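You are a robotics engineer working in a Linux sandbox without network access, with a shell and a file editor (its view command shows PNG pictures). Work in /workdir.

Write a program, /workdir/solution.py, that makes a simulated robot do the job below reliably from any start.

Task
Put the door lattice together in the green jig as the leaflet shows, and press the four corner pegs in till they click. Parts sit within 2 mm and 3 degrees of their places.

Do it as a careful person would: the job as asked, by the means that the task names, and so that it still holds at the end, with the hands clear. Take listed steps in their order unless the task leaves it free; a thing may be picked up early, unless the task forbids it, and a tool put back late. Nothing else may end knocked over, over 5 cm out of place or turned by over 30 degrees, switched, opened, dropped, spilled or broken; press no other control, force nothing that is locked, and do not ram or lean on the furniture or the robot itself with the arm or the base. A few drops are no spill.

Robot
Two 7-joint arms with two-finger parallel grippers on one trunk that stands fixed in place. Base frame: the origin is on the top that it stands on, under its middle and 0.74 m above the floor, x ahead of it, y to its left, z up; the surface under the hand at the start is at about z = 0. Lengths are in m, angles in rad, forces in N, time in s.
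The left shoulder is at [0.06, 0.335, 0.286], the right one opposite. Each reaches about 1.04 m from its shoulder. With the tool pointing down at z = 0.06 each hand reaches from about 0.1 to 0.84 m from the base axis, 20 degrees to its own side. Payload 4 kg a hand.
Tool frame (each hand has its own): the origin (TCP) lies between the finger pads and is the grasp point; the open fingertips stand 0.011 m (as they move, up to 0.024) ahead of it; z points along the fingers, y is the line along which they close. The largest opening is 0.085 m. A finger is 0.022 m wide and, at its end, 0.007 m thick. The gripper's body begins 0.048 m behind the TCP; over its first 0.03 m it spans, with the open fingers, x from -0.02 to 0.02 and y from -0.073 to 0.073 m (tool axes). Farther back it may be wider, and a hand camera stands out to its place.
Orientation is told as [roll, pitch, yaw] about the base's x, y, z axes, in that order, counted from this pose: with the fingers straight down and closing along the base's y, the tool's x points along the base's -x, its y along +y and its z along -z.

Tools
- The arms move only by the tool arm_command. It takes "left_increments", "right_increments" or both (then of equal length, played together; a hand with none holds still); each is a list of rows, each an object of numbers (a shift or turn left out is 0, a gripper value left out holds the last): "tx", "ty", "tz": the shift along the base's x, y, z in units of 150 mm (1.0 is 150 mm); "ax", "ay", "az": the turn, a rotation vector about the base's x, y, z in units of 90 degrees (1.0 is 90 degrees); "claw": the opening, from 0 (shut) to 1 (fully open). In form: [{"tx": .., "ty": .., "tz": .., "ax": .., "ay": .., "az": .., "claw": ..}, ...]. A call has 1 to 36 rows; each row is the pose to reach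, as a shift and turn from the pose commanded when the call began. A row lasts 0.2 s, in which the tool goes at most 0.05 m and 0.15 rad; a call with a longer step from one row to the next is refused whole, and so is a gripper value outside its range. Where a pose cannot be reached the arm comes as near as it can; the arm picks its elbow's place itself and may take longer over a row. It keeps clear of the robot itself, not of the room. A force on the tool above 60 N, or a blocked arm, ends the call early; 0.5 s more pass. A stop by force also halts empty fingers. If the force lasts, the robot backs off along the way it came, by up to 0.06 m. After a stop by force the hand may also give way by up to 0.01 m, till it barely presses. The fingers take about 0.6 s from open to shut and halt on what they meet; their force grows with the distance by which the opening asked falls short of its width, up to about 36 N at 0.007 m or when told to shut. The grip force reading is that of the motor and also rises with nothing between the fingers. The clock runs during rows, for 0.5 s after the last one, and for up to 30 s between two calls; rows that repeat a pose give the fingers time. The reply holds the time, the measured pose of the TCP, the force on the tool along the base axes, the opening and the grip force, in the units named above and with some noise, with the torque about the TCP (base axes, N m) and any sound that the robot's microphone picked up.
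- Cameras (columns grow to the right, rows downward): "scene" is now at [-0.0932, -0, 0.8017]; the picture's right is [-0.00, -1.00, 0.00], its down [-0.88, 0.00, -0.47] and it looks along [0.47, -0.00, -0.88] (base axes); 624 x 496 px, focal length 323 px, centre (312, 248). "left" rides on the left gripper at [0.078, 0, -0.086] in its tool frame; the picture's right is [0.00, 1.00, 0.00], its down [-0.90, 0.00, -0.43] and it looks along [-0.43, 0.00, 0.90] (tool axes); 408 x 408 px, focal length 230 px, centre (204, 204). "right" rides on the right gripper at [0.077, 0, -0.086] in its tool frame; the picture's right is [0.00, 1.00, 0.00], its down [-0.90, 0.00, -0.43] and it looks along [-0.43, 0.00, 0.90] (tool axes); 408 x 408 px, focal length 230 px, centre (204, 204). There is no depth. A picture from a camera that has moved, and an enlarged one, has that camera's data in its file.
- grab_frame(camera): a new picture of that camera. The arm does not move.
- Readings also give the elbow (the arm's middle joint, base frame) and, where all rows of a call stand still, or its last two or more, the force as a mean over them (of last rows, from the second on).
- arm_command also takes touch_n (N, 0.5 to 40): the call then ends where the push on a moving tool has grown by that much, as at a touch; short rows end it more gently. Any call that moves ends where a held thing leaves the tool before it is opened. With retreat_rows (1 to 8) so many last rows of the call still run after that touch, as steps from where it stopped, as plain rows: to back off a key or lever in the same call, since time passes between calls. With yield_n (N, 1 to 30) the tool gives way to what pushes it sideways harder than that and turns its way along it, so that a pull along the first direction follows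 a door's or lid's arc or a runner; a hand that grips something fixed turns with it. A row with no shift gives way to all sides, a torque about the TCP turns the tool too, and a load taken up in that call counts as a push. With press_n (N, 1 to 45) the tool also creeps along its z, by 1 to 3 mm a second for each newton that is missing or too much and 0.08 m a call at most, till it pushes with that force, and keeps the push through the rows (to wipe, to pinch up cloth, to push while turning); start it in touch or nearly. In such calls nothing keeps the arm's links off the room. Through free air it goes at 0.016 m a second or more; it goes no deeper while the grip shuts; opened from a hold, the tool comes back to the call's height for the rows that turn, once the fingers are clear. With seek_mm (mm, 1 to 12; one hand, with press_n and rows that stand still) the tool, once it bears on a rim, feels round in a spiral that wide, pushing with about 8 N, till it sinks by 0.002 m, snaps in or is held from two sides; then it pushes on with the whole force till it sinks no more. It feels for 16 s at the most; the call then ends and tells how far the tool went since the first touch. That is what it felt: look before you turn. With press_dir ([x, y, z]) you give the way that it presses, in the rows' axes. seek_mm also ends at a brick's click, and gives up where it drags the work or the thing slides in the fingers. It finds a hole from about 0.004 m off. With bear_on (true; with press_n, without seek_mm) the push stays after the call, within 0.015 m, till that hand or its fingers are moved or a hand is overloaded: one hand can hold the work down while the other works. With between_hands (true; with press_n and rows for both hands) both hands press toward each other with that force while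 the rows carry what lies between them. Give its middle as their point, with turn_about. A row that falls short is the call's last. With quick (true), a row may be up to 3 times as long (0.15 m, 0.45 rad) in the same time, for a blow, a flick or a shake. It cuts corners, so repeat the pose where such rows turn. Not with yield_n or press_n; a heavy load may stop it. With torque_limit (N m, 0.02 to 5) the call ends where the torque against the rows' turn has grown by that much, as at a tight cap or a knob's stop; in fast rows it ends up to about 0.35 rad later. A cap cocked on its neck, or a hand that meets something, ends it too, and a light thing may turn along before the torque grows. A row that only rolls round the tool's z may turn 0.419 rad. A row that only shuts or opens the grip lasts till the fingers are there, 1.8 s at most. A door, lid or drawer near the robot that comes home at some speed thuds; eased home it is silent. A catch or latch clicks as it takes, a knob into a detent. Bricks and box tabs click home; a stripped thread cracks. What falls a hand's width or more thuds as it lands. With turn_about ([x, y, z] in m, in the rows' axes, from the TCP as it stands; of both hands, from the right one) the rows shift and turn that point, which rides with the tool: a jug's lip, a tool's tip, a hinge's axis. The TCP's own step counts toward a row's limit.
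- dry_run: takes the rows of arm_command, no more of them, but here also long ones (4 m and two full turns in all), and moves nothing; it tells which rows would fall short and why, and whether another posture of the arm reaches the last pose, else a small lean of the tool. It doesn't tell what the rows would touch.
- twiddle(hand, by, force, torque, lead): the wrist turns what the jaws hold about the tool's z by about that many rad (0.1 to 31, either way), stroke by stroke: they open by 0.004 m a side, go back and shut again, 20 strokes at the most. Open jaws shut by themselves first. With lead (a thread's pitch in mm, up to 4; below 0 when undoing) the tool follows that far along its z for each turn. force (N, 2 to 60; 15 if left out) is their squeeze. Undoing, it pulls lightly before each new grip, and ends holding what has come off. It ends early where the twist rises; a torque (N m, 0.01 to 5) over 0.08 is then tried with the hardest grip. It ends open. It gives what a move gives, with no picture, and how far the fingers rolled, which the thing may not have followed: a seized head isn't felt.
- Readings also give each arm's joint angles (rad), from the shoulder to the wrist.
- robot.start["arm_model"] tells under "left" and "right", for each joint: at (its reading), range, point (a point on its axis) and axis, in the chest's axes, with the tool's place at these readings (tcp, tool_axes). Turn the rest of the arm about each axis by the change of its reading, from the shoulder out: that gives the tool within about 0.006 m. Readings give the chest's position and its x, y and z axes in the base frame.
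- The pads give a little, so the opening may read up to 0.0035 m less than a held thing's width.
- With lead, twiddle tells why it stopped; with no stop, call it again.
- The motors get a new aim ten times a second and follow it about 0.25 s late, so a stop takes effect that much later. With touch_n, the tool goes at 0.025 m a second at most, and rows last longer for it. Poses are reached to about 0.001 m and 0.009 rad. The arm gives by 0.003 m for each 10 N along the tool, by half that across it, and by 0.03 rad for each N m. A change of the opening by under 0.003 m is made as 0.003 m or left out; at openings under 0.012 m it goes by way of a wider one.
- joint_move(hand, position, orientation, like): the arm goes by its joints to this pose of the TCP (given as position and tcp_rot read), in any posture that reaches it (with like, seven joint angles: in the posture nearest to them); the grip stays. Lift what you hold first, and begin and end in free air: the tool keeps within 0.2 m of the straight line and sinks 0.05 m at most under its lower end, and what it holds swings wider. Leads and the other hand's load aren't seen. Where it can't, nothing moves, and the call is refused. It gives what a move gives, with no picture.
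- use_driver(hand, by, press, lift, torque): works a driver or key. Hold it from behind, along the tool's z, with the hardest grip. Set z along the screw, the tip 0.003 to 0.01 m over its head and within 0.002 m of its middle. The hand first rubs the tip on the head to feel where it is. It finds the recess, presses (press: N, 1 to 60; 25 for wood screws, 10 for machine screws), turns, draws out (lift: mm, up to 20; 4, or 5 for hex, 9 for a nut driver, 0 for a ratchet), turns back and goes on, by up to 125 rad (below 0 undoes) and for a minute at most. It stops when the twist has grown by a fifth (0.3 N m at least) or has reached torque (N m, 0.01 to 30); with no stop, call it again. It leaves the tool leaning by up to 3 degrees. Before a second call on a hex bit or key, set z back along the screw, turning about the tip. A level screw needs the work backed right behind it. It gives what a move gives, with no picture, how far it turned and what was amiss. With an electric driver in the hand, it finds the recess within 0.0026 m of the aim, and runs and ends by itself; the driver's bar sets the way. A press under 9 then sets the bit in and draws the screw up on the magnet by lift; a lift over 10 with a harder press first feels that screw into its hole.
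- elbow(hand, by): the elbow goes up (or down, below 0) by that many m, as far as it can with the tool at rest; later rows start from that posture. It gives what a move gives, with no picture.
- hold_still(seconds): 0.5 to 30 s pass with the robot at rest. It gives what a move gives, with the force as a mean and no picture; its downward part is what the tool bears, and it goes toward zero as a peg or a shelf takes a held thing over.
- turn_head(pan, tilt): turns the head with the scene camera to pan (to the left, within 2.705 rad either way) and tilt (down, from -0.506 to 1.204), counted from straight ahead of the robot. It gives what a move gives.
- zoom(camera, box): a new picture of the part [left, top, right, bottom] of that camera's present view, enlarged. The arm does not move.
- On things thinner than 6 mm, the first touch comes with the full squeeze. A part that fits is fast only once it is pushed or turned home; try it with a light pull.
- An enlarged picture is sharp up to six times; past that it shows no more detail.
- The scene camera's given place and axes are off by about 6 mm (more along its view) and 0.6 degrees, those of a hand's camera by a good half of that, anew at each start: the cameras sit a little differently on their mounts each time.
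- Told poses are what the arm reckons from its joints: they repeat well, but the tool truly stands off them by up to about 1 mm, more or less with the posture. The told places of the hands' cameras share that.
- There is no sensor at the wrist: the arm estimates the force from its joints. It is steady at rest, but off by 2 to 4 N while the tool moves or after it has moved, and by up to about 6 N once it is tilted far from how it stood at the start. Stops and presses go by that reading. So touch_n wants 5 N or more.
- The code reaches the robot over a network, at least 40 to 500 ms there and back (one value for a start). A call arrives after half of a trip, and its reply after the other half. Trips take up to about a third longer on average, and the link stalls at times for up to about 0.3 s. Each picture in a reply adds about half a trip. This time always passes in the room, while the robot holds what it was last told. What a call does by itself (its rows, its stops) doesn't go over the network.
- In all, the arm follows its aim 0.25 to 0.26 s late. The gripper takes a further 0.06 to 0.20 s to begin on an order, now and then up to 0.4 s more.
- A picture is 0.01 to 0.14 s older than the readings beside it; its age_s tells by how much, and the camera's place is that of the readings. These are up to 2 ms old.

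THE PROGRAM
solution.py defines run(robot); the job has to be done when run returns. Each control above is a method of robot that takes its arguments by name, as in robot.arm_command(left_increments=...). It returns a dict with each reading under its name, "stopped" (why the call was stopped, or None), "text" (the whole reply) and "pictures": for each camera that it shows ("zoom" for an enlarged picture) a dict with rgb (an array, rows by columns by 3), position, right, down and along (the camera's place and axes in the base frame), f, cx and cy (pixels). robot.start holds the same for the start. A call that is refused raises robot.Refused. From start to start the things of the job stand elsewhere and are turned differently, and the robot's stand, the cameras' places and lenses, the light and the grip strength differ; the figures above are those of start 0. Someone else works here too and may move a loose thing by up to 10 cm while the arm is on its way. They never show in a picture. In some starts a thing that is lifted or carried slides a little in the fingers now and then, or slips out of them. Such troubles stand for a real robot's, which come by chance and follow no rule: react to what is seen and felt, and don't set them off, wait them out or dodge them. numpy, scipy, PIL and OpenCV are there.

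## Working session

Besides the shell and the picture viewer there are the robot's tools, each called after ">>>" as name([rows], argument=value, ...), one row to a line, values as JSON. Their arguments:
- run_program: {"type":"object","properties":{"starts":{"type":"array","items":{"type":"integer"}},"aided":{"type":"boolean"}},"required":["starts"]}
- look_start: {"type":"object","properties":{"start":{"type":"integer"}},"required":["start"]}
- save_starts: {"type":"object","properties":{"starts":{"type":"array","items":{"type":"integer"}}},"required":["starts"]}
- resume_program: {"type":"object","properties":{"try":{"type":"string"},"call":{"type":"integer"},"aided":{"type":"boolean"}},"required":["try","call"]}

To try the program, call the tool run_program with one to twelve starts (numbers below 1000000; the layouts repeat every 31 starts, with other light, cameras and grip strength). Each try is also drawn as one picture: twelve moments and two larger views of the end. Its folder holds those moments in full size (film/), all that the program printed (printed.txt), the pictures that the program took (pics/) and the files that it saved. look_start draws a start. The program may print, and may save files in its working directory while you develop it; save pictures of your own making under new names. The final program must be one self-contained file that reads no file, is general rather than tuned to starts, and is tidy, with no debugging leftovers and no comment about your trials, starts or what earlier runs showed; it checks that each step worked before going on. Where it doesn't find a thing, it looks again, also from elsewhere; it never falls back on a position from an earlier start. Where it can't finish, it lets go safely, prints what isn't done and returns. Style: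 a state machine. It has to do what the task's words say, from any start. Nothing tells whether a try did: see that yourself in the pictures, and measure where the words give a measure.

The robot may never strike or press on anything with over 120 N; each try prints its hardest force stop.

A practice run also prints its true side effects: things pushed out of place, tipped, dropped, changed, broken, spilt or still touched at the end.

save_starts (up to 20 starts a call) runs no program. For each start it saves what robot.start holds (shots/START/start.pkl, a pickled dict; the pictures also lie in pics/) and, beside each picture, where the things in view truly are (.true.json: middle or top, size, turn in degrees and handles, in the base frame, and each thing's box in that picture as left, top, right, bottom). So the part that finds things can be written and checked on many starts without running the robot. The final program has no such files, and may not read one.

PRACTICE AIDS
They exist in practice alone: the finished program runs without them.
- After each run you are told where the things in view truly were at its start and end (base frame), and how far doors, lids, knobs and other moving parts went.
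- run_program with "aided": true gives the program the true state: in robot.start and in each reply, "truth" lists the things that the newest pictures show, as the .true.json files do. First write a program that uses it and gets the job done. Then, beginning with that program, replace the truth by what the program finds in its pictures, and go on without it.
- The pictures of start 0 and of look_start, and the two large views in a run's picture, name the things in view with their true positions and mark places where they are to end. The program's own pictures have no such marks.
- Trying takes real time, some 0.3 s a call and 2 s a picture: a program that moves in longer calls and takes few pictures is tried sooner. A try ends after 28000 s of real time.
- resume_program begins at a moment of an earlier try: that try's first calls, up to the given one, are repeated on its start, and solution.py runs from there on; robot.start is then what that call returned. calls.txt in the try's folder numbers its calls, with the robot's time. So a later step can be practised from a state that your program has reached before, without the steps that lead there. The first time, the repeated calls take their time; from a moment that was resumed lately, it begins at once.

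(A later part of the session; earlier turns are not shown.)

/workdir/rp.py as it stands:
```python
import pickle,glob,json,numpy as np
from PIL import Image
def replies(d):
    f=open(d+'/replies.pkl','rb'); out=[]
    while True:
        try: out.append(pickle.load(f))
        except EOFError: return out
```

```bash
cd /workdir && cat src/e_arm.py
```

```text
# ---------------------------------------------------------------- arms

TOOL_DOWN = np.diag([-1.0, 1.0, -1.0])
FULL_GAP = 85.3 * MM
UPPER_ARM, FOREARM, WRIST_TO_TCP = 0.4208, 0.3144, 0.3095


class Trouble(Exception):
    """A step cannot be done as things stand. spots are where a part may now lie astray."""

    def __init__(self, text, spots=()):
        super().__init__(text)
        self.spots = list(spots)


def stance(xyz, yaw, tilt=0.0, roll=0.0):
    """A tool pose. The camera is on the side behind the yaw; a tilt above 0 raises it over the fingers."""
    T = pose(xyz)
    T[:3, :3] = Rotation.from_euler("xyz", [roll, tilt, yaw]).as_matrix() @ TOOL_DOWN
    return T


def angles_of(tool):
    """Yaw, tilt and roll of a tool pose."""
    return Rotation.from_matrix(tool[:3, :3] @ TOOL_DOWN).as_euler("xyz")[::-1]


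def apart(a, b):
    """How far two poses are apart, counting a turn as the shift that it makes 0.1 m from the axis."""
    return max(np.linalg.norm(a[:3, 3] - b[:3, 3]), 0.1 * np.linalg.norm(a[:3, :3] - b[:3, :3]) / math.sqrt(2))


def eased(count):
    t = np.arange(1, count + 1) / count
    return 0.5 * t + 0.25 * (1 - np.cos(math.pi * t))


def straight(start, goal, step, turn_step=0.11):
    """Poses on the straight way from start to goal, starting and ending gently."""
    shift, turn = goal[:3, 3] - start[:3, 3], turn_of(goal @ inverse(start))
    count = int(max(np.linalg.norm(shift) / step, np.linalg.norm(turn) / turn_step)) + 1
    out = []
    for t in eased(count):
        T = pose(turn=turn * t) @ start
        T[:3, 3] = start[:3, 3] + shift * t
        out.append(T)
    return out


class Arm:
    """One arm: where it can reach, and its moves."""

    def __init__(self, rig, name):
        self.rig, self.name = rig, name
        self.side = 1 if name == "left" else -1
        model = rig.robot.start["arm_model"][name]
        self.limits = np.array(model["range"])
        self.shoulder = np.array(rig.readings["chest position"]) + [*model["point"][0][:2], 0]
        self.parking = stance(self.shoulder + [0.04, self.side * 0.325, -0.025], math.pi)
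        self.camera = Camera()
        self.lens = View(rig.robot.start["pictures"][name], self.camera)
        self.mount = inverse(self.tool) @ self.lens.told
        self.held, self.mishaps, self.holds = None, [], []

    def read(self, what):
        return self.rig.readings[f"{self.name}_{what}"]

    @property
    def tool(self):
        roll, tilt, yaw = self.read("tcp_rot")
        return stance(self.read("position"), yaw, tilt, roll)

    @property
    def gap(self):
        return self.read("finger_gap")

    @property
    def cramped(self):
        """Whether a joint stands at an end of its range."""
        return np.abs(self.limits - np.array(self.read("joint angles"))[:, None]).min() < 0.08

    def posture(self, tool):
        """With the elbow up: the wrist's distance from the shoulder, and the last three joints' angles."""
        along = tool[:3, 2]
        to_wrist = tool[:3, 3] - WRIST_TO_TCP * along - self.shoulder
        span = np.linalg.norm(to_wrist)
        normal = unit(np.cross(UP, to_wrist))
        cos = np.clip((span ** 2 + FOREARM ** 2 - UPPER_ARM ** 2) / (2 * span * FOREARM), -1, 1)
        forearm = (cos * to_wrist + math.sqrt(1 - cos ** 2) * np.cross(normal, to_wrist)) / span
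        hinge = unit(np.cross(forearm, along))
        swing = math.atan2(np.cross(normal, hinge) @ forearm, normal @ hinge)
        twist = math.atan2(np.cross(-hinge, tool[:3, 1]) @ along, -hinge @ tool[:3, 1])
        return span, swing, math.acos(np.clip(forearm @ along, -1, 1)), twist

    def joints(self, tool):
        """The seven joint angles for a pose, with the elbow up."""
        span, swing, bend, twist = self.posture(tool)
        x, y, z = tool[:3, 3] - WRIST_TO_TCP * tool[:3, 2] - self.shoulder
        lift = math.acos(np.clip((span ** 2 + UPPER_ARM ** 2 - FOREARM ** 2) / (2 * span * UPPER_ARM), -1, 1))
        fold = math.acos(np.clip((span ** 2 - UPPER_ARM ** 2 - FOREARM ** 2) / (2 * UPPER_ARM * FOREARM), -1, 1))
        return [-self.side * math.atan2(y, x), math.atan2(math.hypot(x, y), z) - lift, 0.0, fold,
                self.side * swing, bend, self.side * twist]

    def repose(self, goal):
        """Go to a pose in free air by the joints, ending with the elbow up; failing that, on an arc."""
        try:
            self.rig.call("joint_move", hand=self.name, position=[float(v) for v in goal[:3, 3]],
                          orientation=[float(v) for v in angles_of(goal)[::-1]], like=self.joints(goal))
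        except self.rig.robot.Refused:
            self.play(self.swing(self.tool, goal, 0.035))

    def straighten(self):
        """Bring the elbow back up where it has wandered aside."""
        if abs(self.read("joint angles")[2]) > 0.6:
            before = self.read("joint angles")  #DEV
            with contextlib.suppress(self.rig.robot.Refused):
                self.rig.call("elbow", hand=self.name, by=0.2)
            log('   elbow', self.name, np.array(before), np.array(self.read("joint angles")))  #DEV

    def strain(self, tool):
        """0 for an easy pose; it grows near the joints' limits, the robot's body and past mishaps, up to inf."""
        span, swing, bend, twist = self.posture(tool)
        x, y, _ = tool[:3, 3] - WRIST_TO_TCP * tool[:3, 2] - self.shoulder
        inward = -self.side * math.atan2(y, x)
        from_twin = math.hypot(x, y + 2 * self.shoulder[1])
        # With a tilted hand the elbow swings out: that needs more room, and takes over some of the last joint's turn.
        least_span, most_twist = 0.305 + 0.05 * tool[2, 2], 3.0 + 0.25 * tool[2, 2]
        spare = min((span - least_span) / 0.05, (0.715 - span) / 0.06, (bend - 0.2) / 0.3, (1.95 - bend) / 0.3,
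                    (2.0 - abs(swing)) / 0.8, (most_twist - abs(twist)) / 0.6, (1.3 - inward) / 0.4, (from_twin - 0.2) / 0.1)
        if spare < 0:
            return math.inf
        return max(0.0, 1 - spare) ** 2 + 2 * sum(apart(tool, T) < 0.02 for T in self.mishaps)

    def effort(self, tool):
        """The strain of working at a pose, to which the hand comes from above."""
        return max(self.strain(tool), self.strain(shifted(tool, 0.06 * UP)))

    def swing(self, start, goal, step):
        """Poses from start to goal on an arc round the shoulder, turning the way that the wrist allows."""
        def polar(T):
            x, y, z = T[:3, 3] - [*self.shoulder[:2], 0]
            return np.array([math.hypot(x, y), math.atan2(y, x), z, *angles_of(T)])

        def between(a, b):
            length = max(np.linalg.norm([b[0] - a[0], (b[1] - a[1]) * max(a[0], b[0]), b[2] - a[2]]) / step,
                         np.abs(b[3:] - a[3:]).sum() / 0.11)
            return [stance((self.shoulder[0] + r * math.cos(az), self.shoulder[1] + r * math.sin(az), z), *turns)
                    for r, az, z, *turns in a + np.outer(eased(int(length) + 1), b - a)]

        def jump(poses):
            twists = [self.posture(T)[3] for T in [start] + poses]
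            return np.abs(np.diff(twists)).max()

        a, b = polar(start), polar(goal)
        b[3] = a[3] + wrap(b[3] - a[3])
        short_way = between(a, b)
        if jump(short_way) < 2.5:
            return short_way
        b[3] -= math.copysign(2 * math.pi, b[3] - a[3])
        return min(short_way, between(a, b), key=jump)

    def sees(self, tool, points, gap):
        """Which points the camera would see from a tool pose."""
        points = carry(inverse(tool), points)
        seen = carry(inverse(self.mount @ self.camera.correction), points)
        inside = self.lens.shows(self.lens.pixels(seen), 12)
        return inside & (gripper_body(round(gap / MM)).strike(self.mount[:3, 3], points) > 1)

    def view(self, points=None):
        """A picture from the hand; with points, one that is enlarged round them."""
        box = None
        if points is not None:
            size = self.lens.size[0]
            uv = self.lens.pixels(carry(inverse(self.tool @ self.mount @ self.camera.correction), points))
            half = np.clip(np.ptp(uv, axis=0).max() / 2 + 30, size / 6, size / 2)
            middle = np.clip((uv.min(axis=0) + uv.max(axis=0)) / 2, half, size - half)
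            box = [*(middle - half), *(middle + half)]
        return self.rig.view(self.name, self.camera, box, [(gripper_body(round(self.gap / MM)), self.tool)])

    @property
    def load(self):
        """What the hand holds, as a list of things in the base frame."""
        return [self.held.seen_from(self.tool)] if self.held else []

    @property
    def upright_load(self):
        """The held thing as it would be turned with the hand straight down."""
        return self.held.seen_from(stance((0, 0, 0), 0))

    @property
    def outfit(self):
        """The hand and what it holds, as things that may be in the other hand's way."""
        return [Thing("hand", self.tool)] + self.load

    def play(self, poses, gap=None, **options):
        """Move through the poses. Returns why the move was stopped, or None."""
        base = self.tool
        while poses:
            rows = []
            for T in poses[:36]:
                turn = turn_of(T @ inverse(base))
                if np.linalg.norm(turn) > 2.9:
                    break
                values = [*(T[:3, 3] - base[:3, 3]) / 0.15, *turn / (math.pi / 2)]
                rows.append(dict(zip(("tx", "ty", "tz", "ax", "ay", "az"), map(float, values))))
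                if gap is not None:
                    rows[-1]["claw"] = float(np.clip(gap / FULL_GAP, 0, 1))
            before = self.load
            stopped = self.rig.call("arm_command", **{f"{self.name}_increments": rows}, **options)["stopped"]
            if self.held and self.gap < 2.5 * MM:
                last_seen, self.held = (self.load + before if stopped else before + self.load), None
                raise Trouble(f"a {NAMES[last_seen[0].kind]} slipped out of the fingers", [thing.middle for thing in last_seen])
            if stopped:
                return stopped
            base, poses = poses[len(rows) - 1], poses[len(rows):]
        return None

    def line(self, goal, step=0.02, gap=None, **options):
        return self.play(straight(self.tool, goal, step) + [goal], gap, **options)

    def grip(self, gap):
        return self.play([self.tool] * 2, gap)

    def rise(self, by, gap=None):
        return self.line(shifted(self.tool, UP * by), gap=gap)

    def miss(self, goal):
        """How far the hand is from a pose, where height and lean count little."""
        shift, turn = goal[:3, 3] - self.tool[:3, 3], turn_of(goal @ inverse(self.tool))
        return max(np.linalg.norm(shift * [1, 1, 0.3]), np.linalg.norm(turn * [0.03, 0.03, 0.1]))

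    def settle(self, goal, within=0.25 * MM):
        """Go to a pose close by, and correct what is left."""
        for slack in np.array([0, 0, 0.15, 0.3, 0.5]) * MM:
            if self.miss(goal) > within + slack and self.line(goal, 0.01):
                raise Trouble("the hand met something")
        if self.miss(goal) > 2 * MM:
            self.mishaps.append(goal)
            raise Trouble("the hand does not reach its pose")

    def back_off(self, by):
        return self.line(self.tool @ pose((0, 0, -by)))

    def lower(self, goal, force, step=0.005):
        """Go down to a pose till the hand meets that force (None: the arm's own limit). Returns how far it stays above."""
        poses = straight(self.tool, goal, step) + [goal]
        stopped = self.play(poses, touch_n=force) if force else self.play(poses + [goal] * 10)
        above = self.tool[2, 3] - goal[2, 3]
        if not stopped and above > 8 * MM:
            # Rows count from the pose last commanded, so the part of it that was not followed is taken back.
            self.rise(above)
        return above

    def take(self, thing, width, opening):
        """Shut the fingers on a thing; open them again if they do not find its width."""
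        self.grip(0)
        log('   grip', self.gap * 1000, self.read('grasp_force'), self.read('contact_force'))  #DEV
        if abs(self.gap - width + MM) < 3 * MM:
            self.held = thing.held_by(self.tool)
            self.holds.append(self.held.middle)
        else:
            self.grip(opening)
        return self.held is not None

    def let_go(self, gap):
        self.held = None
        self.grip(gap)


class Rig:
    """The robot: its latest readings, its arms and its cameras."""

    def __init__(self, robot):
        self.robot, self.readings = robot, dict(robot.start)
        self.arms = [Arm(self, name) for name in ("left", "right")]
        self.posts = [Thing("trunk", np.eye(4))] + [Thing("post", flat(*arm.shoulder[:2])) for arm in self.arms]
        self.camera, self.clicks = Camera(), 0

    def other(self, arm):
        return next(other for other in self.arms if other is not arm)

    def call(self, control, **arguments):
        reply = getattr(self.robot, control)(**arguments)
        self.readings.update(reply)
        self.clicks += any(line.startswith("heard") and ("snap" in line or "click" in line) for line in reply["text"].split("\n"))
        return reply

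    def view(self, name, camera, box=None, blockers=()):
        if box is None:
            picture = self.robot.grab_frame(camera=name)["pictures"][name]
        else:
            picture = self.robot.zoom(camera=name, box=[float(v) for v in box])["pictures"]["zoom"]
        return View(picture, camera, [(post.body, post.pose) for post in self.posts] + list(blockers))

    def scene_views(self):
        """Enlarged pictures from the head that cover the table."""
        whole, views = self.view("scene", self.camera), []
        for xs in ((0.0, 0.34), (0.28, 0.66)):
            for ys in ((0.22, 0.68), (-0.24, 0.24), (-0.68, -0.22)):
                uv = np.clip(whole.project([(x, y, 0) for x in xs for y in ys]), 0, whole.size)
                if np.ptp(uv, axis=0).min() > 20:
                    views.append(self.view("scene", self.camera, [*uv.min(axis=0), *uv.max(axis=0)]))
        return views
```

```bash
cd /workdir && ls runs | tail -20 && grep -h "press \|proud\|measure" runs/017*63*/log.txt | tail -30; cat src/f_bench.py
```

```text
015_start40
015_start43
015_start44
015_start5
015_start7
015_start9
016_start13
016_start33
016_start39
016_start40
016_start41
016_start44
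016_start46
016_start9
017_start62
017_start63
017_start66
017_start68
017_start73
017_start76
   measure dark [ 0. 44. 21.] [ 0.86 -0.28  0.62  0.86 -0.47  0.96] [0.31 0.12 0.25 2.95 3.46 1.35] 0.86 162
   measure peg [118. -88.  30.] [0.45 0.37 8.83 0.03 0.18 8.83] [ 0.23  0.15  0.64 16.62 22.72  0.  ] 1.00 62
   press 14 -0.7471548792545996 [ 0.4   0.61 -0.75] [1.7, -1.1, 0.1] 1
   measure peg [118. -88.  30.] [0.31 0.38 0.16 0.13 0.08 0.16] [ 0.25  0.15  0.71 17.08 22.77  0.  ] 1.00 60
   measure peg [118.  88.  30.] [-0.1  -0.21  6.36 -0.33 -0.32  6.36] [ 0.09  0.28  0.7  25.72 13.57  0.  ] 1.00 61
   press 14 3.144796940733954 [-0.21  0.39  3.14] [1.4, -0.8, 0.2] 1
   press 28 0.9447969407339607 [0.49 1.29 0.94] [2.8, 0.3, -1.6] 2
   measure peg [118.  88.  30.] [-0.2  -0.33 -0.18  0.29 -0.29 -0.18] [ 0.08  0.29  0.75 25.62 12.63  0.  ] 1.00 61
   measure peg [-118.  -88.   30.] [ 0.12  0.24  6.75 -0.2  -0.15  6.75] [ 0.18  0.22  0.67 21.81 18.15  0.  ] 0.98 62
   press 14 1.6639719992952995 [-0.35 -0.04  1.66] [2.4, -0.6, -0.7] 3
   measure peg [-118.  -88.   30.] [ 0.12  0.33  1.13  0.04 -0.03  1.13] [ 0.18  0.23  0.7  21.88 18.2   0.  ] 1.00 60
   measure peg [-118.   88.   30.] [-0.06  0.07  5.09 -0.05 -0.22  5.09] [ 0.12  0.25  0.65 24.69 14.42  0.  ] 1.00 62
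   press 14 2.7994960839266003 [ 1.12 -0.86  2.8 ] [0.9, 0.4, 0.7] 3
   press 28 -1.9005039160733954 [ 0.32 -0.86 -1.9 ] [-0.1, 1.2, 3.0] 4
   measure peg [-118.   88.   30.] [ 0.19 -0.33 -0.54 -0.06 -0.22 -0.54] [ 0.12  0.26  0.7  24.59 14.55  0.  ] 1.00 63
   measure rail [  0. -88.  21.] [ 0.3   0.13  0.08  0.3  -0.33  0.42] [0.33 0.19 0.27 3.   3.77 2.66] 0.93 153
   measure rail [ 0. 88. 21.] [-0.05  0.41  0.41 -0.05  0.2   0.41] [0.5  0.14 0.48 2.98 5.74 1.75] 0.93 163
   measure dark [ 0.  0. 21.] [0.49 0.25 0.61 0.49 0.03 0.38] [0.41 0.2  0.33 2.99 4.36 2.6 ] 0.95 126
   measure stile [118.   0.  21.] [ 0.45 -0.08  0.73  0.8  -0.08  0.58] [0.21 0.28 0.34 4.98 3.   3.4 ] 0.87 158
   measure stile [-118.    0.   21.] [ 0.09  0.78  1.07 -0.18  0.78 -0.13] [0.16 0.32 0.38 5.79 2.99 2.52] 0.92 171
   measure pale [72.  0. 21.] [ 0.85 -0.19  0.37  0.66 -0.19  0.42] [0.2  0.31 0.3  3.96 2.99 2.87] 0.87 171
   measure pale [24.  0. 21.] [ 0.8  -0.06  0.38  0.57 -0.06  0.17] [0.2  0.3  0.28 3.91 2.99 2.85] 0.87 183
   measure pale [-24.   0.  21.] [0.98 0.17 0.53 0.5  0.17 0.25] [0.19 0.33 0.26 3.86 2.99 2.75] 0.89 168
   measure pale [-72.   0.  21.] [ 0.8   0.25  0.55  0.27  0.25 -0.09] [0.16 0.31 0.3  4.19 2.98 2.2 ] 0.94 181
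   measure dark [  0. -44.  21.] [ 0.31  0.24 -0.05  0.31  0.09  0.18] [0.33 0.2  0.33 2.99 4.33 2.67] 0.89 161
   measure dark [ 0. 44. 21.] [0.1  0.31 0.25 0.1  0.04 0.76] [0.43 0.2  0.39 2.99 4.75 2.49] 0.82 152
   measure peg [118. -88.  30.] [ 0.14 -0.07  0.3   0.23 -0.08  0.3 ] [ 0.32  0.33  0.68 29.24 29.11  0.  ] 0.92 38
   measure peg [118.  88.  30.] [ 0.03 -0.01  0.78  0.12 -0.04  0.78] [ 0.37  0.29  0.92 28.53 29.6   0.  ] 0.88 32
   measure peg [-118.  -88.   30.] [ 0.07 -0.01  1.06  0.22  0.07  1.06] [ 0.27  0.31  0.63 29.01 27.67  0.  ] 0.86 36
   measure peg [-118.   88.   30.] [-0.05  0.05 -0.08 -0.13  0.24 -0.08] [ 0.31  0.29  0.63 28.5  28.72  0.  ] 0.86 42


# ---------------------------------------------------------------- what is known of the table

def share_seen(points, views, others=()):
    return np.any([view.shows(view.project(points)) & ~view.hidden(points, others) for view in views], axis=0).mean()


def shown_well(thing, views, others):
    """Whether the views show a thing whole and, for a bar, far enough from the side to tell where its notches are."""
    across = np.cross(UP, thing.pose[:3, 0])
    aslant = [view for view in views if thing.kind not in BARS or abs(unit(view.eye[:3, 3] - thing.middle) @ across) > 0.2]
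    ends = thing.spine(5 * MM if thing.kind in BARS else 0) + UP * 5 * MM
    return bool(aslant) and share_seen(ends, aslant, others) == 1


class Bench:
    """The jig, the places in it that are filled, what lies loose, and what stands in the way.

    calibrated is the jig's pose for all cameras; jig is that pose, or one that suits the latest close view.
    """

    def __init__(self, jig, walls):
        self.calibrated, self.jig, self.walls = jig, jig, walls
        self.steps, self.filled, self.loose = lattice_places(), [], []

    @property
    def built(self):
        return jig_things(self.jig) + [place.seen_from(self.jig) for place in self.filled]

    @property
    def everything(self):
        return self.walls + self.built + self.loose

    @property
    def strays(self):
        """The loose things that lie on the jig or on each other, the highest first."""
        return sorted((thing for thing in self.loose if thing.aloft), key=lambda thing: -thing.middle[2])

    @property
    def wanted(self):
        """The kinds of all the parts that are not in yet."""
        return [place.kind for step in self.steps for place in step if place not in self.filled]

    def open_places(self):
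        """The empty places of the first step that is not complete."""
        for step in self.steps:
            places = [place for place in step if place not in self.filled]
            if places:
                return places
        return []

    def track(self, views):
        """Follow the loose things that the views show, and forget those that have gone. Returns those that are there."""
        fixed, kept, there = self.walls + self.built, [], []
        for thing in self.loose:
            if share_seen(thing.spine(), views, fixed) < 0.3:
                kept.append(thing)
                continue
            fresh, result = follow(thing, views, fixed + [other for other in self.loose if other is not thing])
            if result.support > 0.55:
                there.append(fresh if result.doubt[:2].max() < MM else thing)
        self.loose = kept + there
        return there

    def update(self, views):
        """Bring the loose things up to date where the views show the table. Returns those that they show well."""
        fixed = self.walls + self.built
        tracked = [thing for thing in self.track(views) if shown_well(thing, views, fixed)]
        kept = [thing for thing in self.loose if thing.aloft or thing not in tracked]
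        found = find_loose(views, fixed + kept)
        found += [thing for thing in tracked if not thing.aloft and clearance(thing.spine(-4 * MM), found) > 2 * MM]
        self.loose = kept + found
        return [thing for thing in self.loose if thing in tracked or (thing in found and shown_well(thing, views, fixed))]

    def locate_jig(self, view, others=(), doubt=1.0, mark=None):
        """Fit the jig, or a part in it as a mark, to a view from a hand, so that its pose suits that camera there."""
        into, parts = inverse(view.eye), jig_things(np.eye(4)) + self.filled

        def sight(part):
            rest = [other.seen_from(self.jig) for other in parts if other is not part] + self.loose + list(others)
            return Sight(view, part.body, lambda values: into @ moved(self.jig, values) @ part.pose, rest)

        spread = doubt * np.array([2 * MM, 2 * MM, 0.7 * MM, 0.002, 0.002, 0.01])
        result = fit([sight(part) for part in ([mark] if mark else parts[:2])], spread, (5 * MM * doubt, 2 * MM, MM),
                     spread * [2, 2, 0, 0, 0, 0] if mark else None)
        log('   jig', result.values * 1000, result.doubt * 1000, '%.2f' % result.support, result.count)  #DEV
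        if result.support > 0.5:
            seen = moved(self.jig, result.values)
            self.jig = flat(*seen[:3, 3], heading(seen))
        show(view, self.built + list(others), 'jig')  #DEV
        return result.support > 0.5

    def sightings(self, views):
        """The views that show the jig, each with the jig's pose in it."""
        return [(view, self.jig) for view in views if self.locate_jig(view)]

    def stile_under(self, place):
        return min((part for part in self.filled if part.kind == "stile"), key=lambda part: abs(part.middle[0] - place.middle[0]))

    def measure(self, place, sightings):
        """How far the part of a place is off sideways and how far it stands proud (inf if it is not seen there)."""
        def sight(view, jig):
            into = inverse(view.eye) @ jig
            rest = [part.seen_from(jig) for part in jig_things(np.eye(4)) + self.filled if part is not place]
            return Sight(view, place.body, lambda values: into @ moved(start, values), rest + self.loose)

        if place.kind == "peg":
            start = shifted(place.pose, UP * 6 * MM)
            spread, search = [0.4 * MM, 0.4 * MM, 6 * MM, 0.03, 0.03, FIXED], [0, 0, 9 * MM, 0, 0, 0]
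        else:
            start, tip = place.pose, np.abs(place.pose[1::-1, 0])
            spread, search = [2 * MM, 2 * MM, 4 * MM, *(0.003 + 0.03 * tip), 0.02], None
        result = fit([sight(*sighting) for sighting in sightings], spread, (8 * MM, 4 * MM, 2 * MM, MM), search)
        seen = Thing(place.kind, moved(start, result.values), result.support)
        log('   measure', place.kind, place.middle * 1000, (seen.spine(0, 2) - place.spine(0, 2)).ravel() * 1000, result.doubt * 1000, '%.2f' % result.support, result.count)  #DEV
        for view, jig in sightings: show(view, [seen.seen_from(jig)], 'measure')  #DEV
        error = seen.spine(0, 2) - place.spine(0, 2)
        return (np.abs(error[:, :2]).max(), error[:, 2].max()) if result.support > 0.6 else (math.inf, math.inf)
```

```bash
cd /workdir && cat src/g_plan.py
```

```text
# ---------------------------------------------------------------- planning

FINGER_HALF = 11 * MM
RELEASE = 5 * MM
PASSING_PLAY = 16 * MM
PEG_START = 8 * MM
SHAFT_WIDTH = 6 * MM
# Ways to open round a thing: the play beside it and the least room to other things, in mm, and what that costs.
OPENINGS = ((6, 3, 0), (4, 3, 0.2), (3, 3, 0.5), (3, 2, 1.2), (2.5, 1, 2.5), (2, -0.5, 5))


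@dataclass
class Grasp:
    """A tool pose on a thing, the thing's width between the fingers, and how awkward the grasp is."""
    tool: np.ndarray
    width: float
    cost: float


@dataclass
class Errand:
    """An arm takes a thing with a grasp, for a place in the jig or, with None, for somewhere else."""
    arm: Arm
    thing: Thing
    grasp: Grasp
    opening: float
    room: float
    cost: float
    place: Thing = None


def pinch(point, yaw, tilt, width, room, aside=0.0):
    """The tool pose that holds a point between the pads, aside of their middle, and reaches room below it."""
    depth = (room - FINGER_HALF * abs(math.sin(tilt)) - aside * math.sin(tilt)) / math.cos(tilt)
    return stance(point, yaw, tilt) @ pose((-aside, 0, depth - tip_reach(width)))


def bar_grasps(bar, up=None):
    """Grasps across a bar, from the face that is up."""
    up = bar.upward if up is None else up
    width, height = (np.ptp(bar.corners @ axis) for axis in (np.cross(up, bar.pose[:3, 0]), up))
    for axis in (bar.pose[:3, 0], -bar.pose[:3, 0]):
        frame = pose(bar.middle)
        frame[:3, :3] = np.stack([axis, np.cross(up, axis), up], axis=1)
        for offset in np.arange(-96, 97, 6) * MM:
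            if abs(offset) < bar.body.high[0] - 0.03:
                for tilt in (0, 15, -15, 30, -25):
                    tool = pinch((-offset, 0, height / 2 - 6 * MM), 0, tilt * DEG, width, min(7 * MM, height - 8 * MM))
                    yield Grasp(frame @ tool, width, (offset / 0.07) ** 2 + abs(tilt) / 30)


def peg_grasps(peg):
    head, axis = carry(peg.pose, (0, 0, PEG_HEAD / 2 * MM)), peg.pose[:3, 2]
    width, length = 2 * PEG_RADIUS * MM, (PEG_HEAD + PEG_SHAFT) * MM
    room = head[2] - peg.corners[:, 2].min() - 0.8 * MM
    if peg.on_end:
        for yaw, tilt in itertools.product(np.arange(0, 360, 30) * DEG, (0, -15 * DEG)):
            yield Grasp(pinch(head, yaw, tilt, width, min(room, 5 * MM), 4 * MM), width, 0.0)
            if axis[2] < 0:
                yield Grasp(pinch(carry(peg.pose, (0, 0, -0.01)), yaw, tilt, SHAFT_WIDTH, 7 * MM), SHAFT_WIDTH, 1.0)
        return
    for yaw in math.atan2(-axis[1], -axis[0]) + np.array([0, math.pi]):
        for tilt, aside, cost in ((-22.5, 0, 0.0), (-19, 0, 0.3), (-26, 0, 0.3), (0, 0, 0.0), (15, 0, 0.3), (60, -6, 0.2),
                                  (0, 7, 1.0), (0, -7, 1.0)):
            yield Grasp(pinch(head, yaw, tilt * DEG, width, room, aside * MM), width, cost)
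        yield Grasp(pinch(carry(peg.pose, (0, 0, -FINGER_HALF - 2 * MM)), yaw, 0, SHAFT_WIDTH, room), SHAFT_WIDTH, 1.2)
        for (tilt, aside), askew in itertools.product(((0, 0), (0, 7), (0, -7), (24, -6), (-24, 6)), (0, 12, -12, 24, -24)):
            tool = pinch(peg.spine().mean(axis=0), yaw + (90 + askew) * DEG, tilt * DEG, length, room, aside * MM)
            yield Grasp(tool, length, 1.5 + abs(tilt) / 48 + abs(aside) / 14 + abs(askew) / 30)


def hand_room(tool, gap, things):
    """The least distance from the hand to the things and to the table, which the fingers may touch."""
    points = gripper_points(round(gap / MM))
    placed = carry(tool, points)
    return min(clearance(placed, things), (placed[:, 2] + 8 * MM * (points[:, 2] > -0.04)).min())


def best_goal(arm, start, held, gap, goals, things, limit=math.inf):
    """Of the goals for a held thing, the easiest one at which the hand has room to let go: (cost, goal or None)."""
    twist, tools = arm.posture(start)[3], [(goal @ inverse(held.pose), goal) for goal in goals]
    options = [(arm.effort(tool) + 0.05 * abs(arm.posture(tool)[3] - twist), tool, goal) for tool, goal in tools if tool[2, 2] < -0.2]
    for cost, tool, goal in sorted(options, key=lambda option: option[0]):
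        if cost < limit and hand_room(tool, gap + RELEASE, things) > (0.3 if held.kind == "peg" else 1.5) * MM:
            return cost, goal
    return math.inf, None


def room_to_take(bench, thing, tool, opening):
    """The room that the open hand has round a loose thing. The fingers may touch what the thing lies on."""
    above_plate = thing.corners[:, 2].min() > (PLATE_TOP - 1.5) * MM
    others = [other for other in bench.everything if other is not thing and not (above_plate and other.kind == "plate")]
    return hand_room(tool, opening, others)


def drawback(arm, bar, grasp):
    """The cost of a hold from which the camera sees the bar's ends badly, or which has been tried in vain."""
    ends = sorted(bar.spine(4 * MM, 2), key=lambda end: end @ grasp.tool[:3, 0])
    far, near = arm.sees(grasp.tool, ends, grasp.width)
    repeats = sum(math.dist(bar.held_by(grasp.tool).middle, earlier) < 0.02 for earlier in arm.holds)
    return (0.0 if near else 0.6 if far else math.inf) + 0.7 * repeats


def best_errand(bench, arms, thing, goals, place=None, limit=math.inf):
    """The easiest way, cheaper than the limit, to bring a loose thing to one of the goals, or None."""
    others, best = [other for other in bench.everything if other is not thing], None
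    for grasp in sorted((peg_grasps if thing.kind == "peg" else bar_grasps)(thing), key=lambda grasp: grasp.cost):
        for arm in arms:
            cost = grasp.cost + (arm.effort(grasp.tool) if grasp.cost < limit else 0)
            if cost < limit and place and thing.kind in BARS:
                cost += drawback(arm, thing, grasp)
            for play, room, extra in OPENINGS:
                opening = grasp.width + 2 * play * MM
                if cost + extra < limit and room_to_take(bench, thing, grasp.tool, opening) > room * MM:
                    held = thing.held_by(grasp.tool)
                    more, goal = best_goal(arm, grasp.tool, held, grasp.width, goals, others, limit - cost - extra)
                    if goal is not None:
                        limit = cost + extra + more
                        best = Errand(arm, thing, grasp, opening, room * MM, limit, place)
                    break
    return best


def goals_in_jig(place):
    """The poses, in the jig, at which a part may be let go of for a place."""
    if place.kind == "peg":
        start = shifted(place.pose, UP * (PEG_SHAFT * MM - PEG_START))
        return [start @ flat(0, 0, 0, yaw) for yaw in np.arange(0, 360, 10) * DEG]
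    return [place.pose @ flat(0, 0, 0, yaw) for yaw in (0, math.pi)]


def right_way_up(thing, place):
    return thing.kind == "peg" or thing.pose[2, 2] * place.pose[2, 2] > 0.7


def errand_into(bench, arms, thing, places, limit=math.inf):
    """The easiest way to put a loose thing straight into one of the places, or None."""
    best = None
    for place in places:
        if thing.kind == place.kind and right_way_up(thing, place):
            goals = [bench.jig @ goal for goal in goals_in_jig(place)]
            best = best_errand(bench, arms, thing, goals, place, best.cost if best else limit) or best
    return best


def free_poses(bench, thing, lying):
    """Poses for a thing on free spots of the table, on both sides of the jig, turned in steps from the pose given."""
    lying = flat(0, 0, 0, -heading(lying)) @ shifted(lying, -lying[:3, 3] * [1, 1, 0])
    others, goals = [other for other in bench.everything if other is not thing], []
    spots = [(x, y) for x in np.arange(0.19, 0.52, 0.03) for y in np.arange(-0.56, 0.57, 0.02)]
    homes = [bench.jig[:2, 3] + [0.03, side * 0.22] for side in (1, -1)]
    if thing.kind == "peg":
        homes += [(0.3, 0.3), (0.3, -0.3)]
    for room in (0.05, 0.035, 0.025):
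        for home, yaw in itertools.product(homes, np.arange(0, 360, 45) * DEG):
            poses = (flat(*spot, 0, yaw) @ lying for spot in sorted(spots, key=lambda spot: math.dist(spot, home))[:220])
            goals += itertools.islice((T for T in poses if clearance(Thing(thing.kind, T).spine(), others, 0.06) > room), 1)
        if len(goals) >= 8:
            break
    return goals


def goals_on_table(bench, thing):
    """Free poses on the table for a thing that keeps its side up; a peg on end leans over."""
    if thing.kind != "peg":
        return free_poses(bench, thing, laid_flat(thing).pose)
    lean = (62 if thing.pose[2, 2] > 0 else 242) if thing.on_end else 90
    return free_poses(bench, thing, resting("peg", 0, 0, 0, (0, lean * DEG, 0)).pose)


def handy_goals(bench, arms, thing, places):
    """Those free poses on the table from which a thing can easily go on into one of the places."""
    rest = copy.copy(bench)
    rest.loose = [other for other in bench.loose if other is not thing]
    return [goal for goal in goals_on_table(bench, thing) if errand_into(rest, arms, laid_flat(Thing(thing.kind, goal)), places, 2.0)]


def facing(arm):
    """The direction, half up and half to an arm's side, from which its hand comes when a bar is passed over."""
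    return unit(np.array([0, arm.side, 1.0]))


def goals_to_pass(bench, giver, bar, place):
    """Poses in the air at which a bar shows the other hand a face that is nearer to the one that belongs up."""
    level = laid_flat(bar)
    roll = math.atan2(level.pose[2, 1], level.pose[2, 2])
    height = max(thing.corners[:, 2].max() for thing in bench.built + bench.loose) + 0.06
    goals = []
    for x, side, yaw in itertools.product((0.41, 0.38), (1, -1), (0, math.pi)):
        goal = pose((x, bench.jig[1, 3] + side * 0.23, height), (-giver.side * 45 * DEG, 0, 0)) @ flat(0, 0, 0, yaw) @ pose(turn=(roll, 0, 0))
        nearer = place.pose[2, 2] * goal[:3, 2] @ facing(giver.rig.other(giver)) > -0.5
        if nearer and clearance(Thing(bar.kind, goal).spine(), bench.walls) > 0.018:
            goals.append(goal)
    return goals


def grasp_to_take_over(taker, bar, giver_tool, walls):
    """The easiest grasp on a bar that the other hand holds out, or None."""
    up = max((sign * axis for axis in bar.pose[:3, 1:3].T for sign in (1, -1)), key=lambda axis: axis @ facing(taker))
    things = walls + [Thing("hand", giver_tool)]
    grasps = [(grasp.cost + taker.strain(grasp.tool), grasp) for grasp in bar_grasps(bar, up)]
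    return next((grasp for cost, grasp in sorted(grasps, key=lambda pair: pair[0])
                 if cost < math.inf and hand_room(grasp.tool, grasp.width + PASSING_PLAY, things) > 0.012), None)


def route(arm, goal, bench):
    """Poses that take the hand and what it holds up, over the work and down to the goal, clear of the walls."""
    shape = gripper_points(round(arm.gap / MM))
    shape = np.vstack([shape[::3]] + ([arm.held.corners, arm.held.spine()] if arm.held else []))
    floor = max(thing.corners[:, 2].max() for thing in bench.built + bench.loose) + 0.02
    start, walls = arm.tool, bench.walls + arm.rig.other(arm).outfit
    need = min(0.015, *(clearance(carry(T, shape), walls) - 3 * MM for T in (start, goal)))

    def raised(T, extra):
        return shifted(T, UP * max(0.0, floor + extra - carry(T, shape)[:, 2].min()))

    def at(spot, T):
        return shifted(T, [*(spot[:2] - T[:2, 3]), 0])

    def upright(T):
        return stance(T[:3, 3], angles_of(T)[0])

    hubs = [bench.jig[:3, 3] + [0, arm.side * y, 0] for y in (0.0, -0.1, 0.15)] + [np.array([0.42, arm.side * 0.1, 0])]
    for extra, first, last in itertools.product((0, 0.05, 0.12), ([], [upright(start)]), ([], [upright(goal)])):
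        near, far = (first or [start])[0], (last or [goal])[0]
        for vias in [[], [at(goal[:3, 3], near)], [at(start[:3, 3], far)]] + [[at(hub, near), at(hub, far)] for hub in hubs]:
            keys = [raised(T, extra) for T in (start, *first, *vias, *last, goal)]
            poses = [T for a, b in zip(keys, keys[1:]) for T in arm.swing(a, b, 0.035)]
            easy = [arm.strain(T) < math.inf for T in poses]
            if not easy[-1] or easy != sorted(easy):
                continue
            points = np.vstack([carry(T, shape) for T in poses])
            if points[:, 2].min() > floor - 0.012 and clearance(points, walls) > need:
                up = straight(start, keys[0], 0.025) if keys[0][2, 3] > start[2, 3] + MM else []
                down = straight(keys[-1], goal, 0.025) if keys[-1][2, 3] > goal[2, 3] + MM else []
                return up + poses + down + [goal]
    return None


def vantages(arm, points, offsets, yaw, walls):
    """Tool poses, best first, from which the camera sees the points, standing about one of the offsets from them."""
    middle, options = np.mean(points, axis=0), []
    for turn in (0, 30, -30, 60, -60, 90, -90, 135, -135, 180):
        back = -flat(0, 0, 0, yaw + turn * DEG)[:3, 0]
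        for tilt in (10, 25, -10):
            tool = stance((0, 0, 0), yaw + turn * DEG, tilt * DEG)
            for far in (1.0, 1.3):
                for offset in offsets:
                    eye = middle + far * (offset + back * offset[2] * math.tan((17 - tilt) * DEG))
                    T = shifted(tool, eye - tool[:3, :3] @ arm.mount[:3, 3])
                    options.append((arm.strain(T) + abs(turn) / 60 + abs(tilt - 10) / 60 + 2 * (far - 1), T))
    for cost, tool in sorted(options, key=lambda option: option[0]):
        if cost < math.inf and arm.sees(tool, points, FULL_GAP).all() and hand_room(tool, FULL_GAP, walls) > 0.015:
            yield tool
```

```bash
cd /workdir && grep -n -B14 -A8 "out of reach" runs/017_start62/log.txt | cut -c1-260; echo ------; grep -n -B24 -A10 "out of reach" runs/017_start68/log.txt | cut -c1-260; cat t19.py
```

```text
706-STATE carry t 727 tries 5
707-   travel left [394.15  91.44 108.74] [ 89.39 -14.9    0.23] 13 miss 0.4 None
708-   pic 433 grab_frame
709-   free [  1.14   0.21   2.9    0.63 -39.13   4.54] [ 3.86  0.11  1.33  9.86 28.47  3.31] 1.00 53
710-   held [ 3.31  0.14  0.12  0.11 -0.24  2.19] [3.28 0.11 0.39 4.98 4.98 2.64] 1.00 57
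711-STATE lay_down t 730 tries 5
712-   travel left [490.12 446.37  62.46] [ 89.98 -14.88   0.2 ] 14 miss 0.7 None
713-   call 435 arm_command | stopped in row 8 (left hand): the force on the tool changed by as much as was asked; the commanded pose now lies on the row's line, as far along as the tool got | ["left joints allow a turn about the tool's z of: [1.396, -5.76]", 
714-   laid 3.941077247803192 [0.0, 1.2, -2.4]
715-STATE choose t 744 tries 5
716-   saved 437
717-   errand left darkD(281,491,9 q0.97) carry [  0. -44.  21.] cost 1.45 open 24 [177.14 -25.     0.  ] [ 1.27  0.   24.77]
718-STATE approach t 744 tries 5
719-   travel left [258.09 576.8  150.73] [-152.86   10.      0.  ] 25 miss 43.0 None
720:TROUBLE the left hand did not get to its pose (out of reach)
721-STATE recover t 749 tries 7
722-STATE survey t 757 tries 7
723-   travel left [100.  655.  260.9] [180.   0.   0.] 8 miss 0.8 None
724-   pic 442 grab_frame
725-   pic 443 zoom
726-   pic 444 zoom
727-   pic 445 zoom
728-   pic 446 zoom
------
119-STATE carry t 182 tries 1
120-   call 83 arm_command | stopped in row 4 (left hand): the held thing left the tool; the commanded pose is now the measured one | ["left joints allow a turn about the tool's z of: [4.363, -4.363]", 'stopped in row 4 (left hand): the held thing left the too
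121-TROUBLE a long frame rail slipped out of the fingers
122-STATE recover t 183 tries 2
123-STATE comb t 184 tries 2
124-   travel left [480.51 281.85 197.64] [150. -10.   0.] 7 miss 0.7 None
125-   pic 86 grab_frame
126-   travel left [268.78 489.35 239.74] [150.  25.   0.] 12 miss 0.9 None
127-   pic 88 grab_frame
128-   travel left [210.01 322.38 252.  ] [90. 10.  0.] 13 miss 0.7 None
129-   pic 90 grab_frame
130-   travel left [380.51 171.85 197.64] [150. -10.   0.] 14 miss 0.8 None
131-   elbow left [-1.88 -0.82 -1.66  1.77 -0.69  1.48  0.9 ] [-2.44 -0.39 -2.73  1.78 -0.13  1.17  0.28]
132-   pic 93 grab_frame
133-   rod red 8144 5062
134-   likeliest railU(340,311,10 q0.98) -0.14 railU(340,311,10 q0.91) -0.12 railS(340,311,9 q0.90) 0.03 railS(339,311,10 q0.84) 0.08
135-   rod red 0 0.0
136-   rod pale 0 0.0
137-   astray [339.71 305.05  59.96] 4 railU(340,311,9 q0.98)
138-STATE choose t 200 tries 2
139-   saved 93
140-   errand right railU(340,311,9 q0.98) carry [ 0. 88. 21.] cost 1.37 open 32 [-1.28  0.    0.  ] [-42.     0.    20.44]
141-STATE take t 200 tries 2
142-   travel left [100.1 655.1 260.9] [180.   0.   0.] 21 miss 160.2 None
143:TROUBLE the left hand did not get to its pose (out of reach)
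144-STATE recover t 208 tries 3
145-STATE survey t 215 tries 3
146-   travel left [100.1 655.1 260.9] [180.   0.   0.] 6 miss 0.9 None
147-   pic 98 grab_frame
148-   pic 99 zoom
149-   pic 100 zoom
150-   pic 101 zoom
151-   pic 102 zoom
152-   pic 103 zoom
153-   pic 104 zoom
from rp import replies
import sys
R=replies(sys.argv[1])
for n in sys.argv[2:]:
    name,kw,rep=R[int(n)]
    print(n,name,{k:(v if not isinstance(v,list) else (len(v),{a:round(b,3) for a,b in v[-1].items()} if isinstance(v[-1],dict) else v)) for k,v in kw.items()}); print(rep['text']); print()
```

```bash
cd /workdir && python3 - <<'E'
from rp import replies
for run,ns in (('runs/017_start62',range(434,442)),('runs/017_start68',range(88,98))):
    R=replies(run)
    for n in ns:
        name,kw,rep=R[n]
        if 'left_joint angles' in rep: print(n,name,rep['left_position'],rep['left_tcp_rot'],rep['left_joint angles'],rep.get('stopped'),[l[:300] for l in rep['text'].split('\n') if not l.startswith(('left_', 'right_', 'chest', 'head', 't:'))])
    print()
R=replies('runs/017_start62'); print(R[0][2]['arm_model']['left']['range'])
E
```

```text
434 arm_command [0.4901, 0.4471, 0.0623] [0.005, -0.26, 1.564] [-2.841, -0.742, -2.477, 1.876, -0.311, 0.607, 2.04] None ["left joints allow a turn about the tool's z of: [1.396, -5.76]"]
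435 arm_command [0.4903, 0.446, 0.0324] [-0.003, -0.255, 1.575] [-2.873, -0.794, -2.522, 1.895, -0.356, 0.529, 2.058] stopped in row 8 (left hand): the force on the tool changed by as much as was asked; the commanded pose now lies on the row's line, as far along as the tool got ["left joints allow a turn about the tool's z of: [1.396, -5.76]", "stopped in row 8 (left hand): the force on the tool changed by as much as was asked; the commanded pose now lies on the row's line, as far along as the tool got"]
436 arm_command [0.4904, 0.446, 0.0323] [-0.003, -0.257, 1.575] [-2.873, -0.796, -2.522, 1.895, -0.356, 0.529, 2.058] None ["left joints allow a turn about the tool's z of: [1.396, -5.76]"]
437 arm_command [0.4907, 0.4465, 0.0725] [-0.005, -0.255, 1.575] [-2.833, -0.723, -2.461, 1.873, -0.311, 0.628, 2.04] None ["left joints allow a turn about the tool's z of: [1.396, -5.76]"]
438 arm_command [0.2989, 0.5696, 0.1394] [-0.009, 0.11, -3.012] [-3.058, -0.791, -1.583, 2.164, -1.005, 1.176, 1.845] None ['left hand out of reach, approached as far as the arm can: row 20 (row 20: joint 1 at its end (1 is at the shoulder); short by 0.012 m and 0.087 rad)', "left joints allow a turn about the tool's z of: [1.222, -4.887]"]
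439 arm_command [0.2989, 0.57, 0.2395] [-0.01, 0.108, -3.014] [-2.911, -0.67, -1.363, 1.979, -0.78, 1.374, 1.648] None ["left joints allow a turn about the tool's z of: [1.92, -4.887]"]
440 joint_move [0.299, 0.57, 0.2394] [-0.01, 0.11, -3.012] [-0.887, 0.093, -0.04, 2.004, -0.075, 0.958, 0.759] None []
441 arm_command [0.0992, 0.655, 0.2611] [-0.003, 0.0, 3.141] [-1.243, 0.096, 0.232, 1.918, -0.024, 1.129, 1.485] None ["left joints allow a turn about the tool's z of: [1.571, -4.538]"]

89 arm_command [0.2102, 0.3227, 0.2514] [0.0, 0.18, 1.573] [-1.114, -0.37, -0.504, 2.297, -0.332, 1.299, 2.328] None ["left joints allow a turn about the tool's z of: [1.745, -4.014]"]
91 arm_command [0.3803, 0.1716, 0.1976] [0.005, -0.18, 2.614] [-1.883, -0.817, -1.662, 1.77, -0.693, 1.484, 0.902] None ["left joints allow a turn about the tool's z of: [2.793, -4.363]"]
92 elbow [0.3807, 0.172, 0.1981] [0.005, -0.178, 2.614] [-2.438, -0.393, -2.733, 1.785, -0.129, 1.173, 0.278] None ['left hand out of reach, approached as far as the arm can: row 1']
94 arm_command [0.2517, 0.6057, 0.2457] [-0.007, -0.042, 3.007] [-3.058, -0.611, -1.506, 1.883, -0.588, 1.333, 1.848] None ['left hand out of reach, approached as far as the arm can: row 15 (row 15: joint 1 at its end (1 is at the shoulder); short by 0.036 m and 0.035 rad)', "left joints allow a turn about the tool's z of: [1.222, -4.887]"]
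95 arm_command [0.2518, 0.6057, 0.2458] [-0.007, -0.042, 3.007] [-3.06, -0.609, -1.508, 1.883, -0.586, 1.333, 1.847] None ["left joints allow a turn about the tool's z of: [1.222, -4.887]"]
96 joint_move [0.2516, 0.6054, 0.2455] [-0.007, -0.04, 3.011] [-1.0, 0.15, -0.079, 1.909, 0.056, 1.098, 1.028] None []
97 arm_command [0.0997, 0.6556, 0.2616] [-0.002, 0.0, 3.137] [-1.316, 0.099, 0.152, 1.911, -0.016, 1.131, 1.48] None ["left joints allow a turn about the tool's z of: [1.571, -4.538]"]

[[-3.05433, 3.05433], [-2.19911, 2.19911], [-3.05433, 3.05433], [0.03491, 2.53073], [-3.05433, 3.05433], [-2.04204, 2.04204], [-3.05433, 3.05433]]
```

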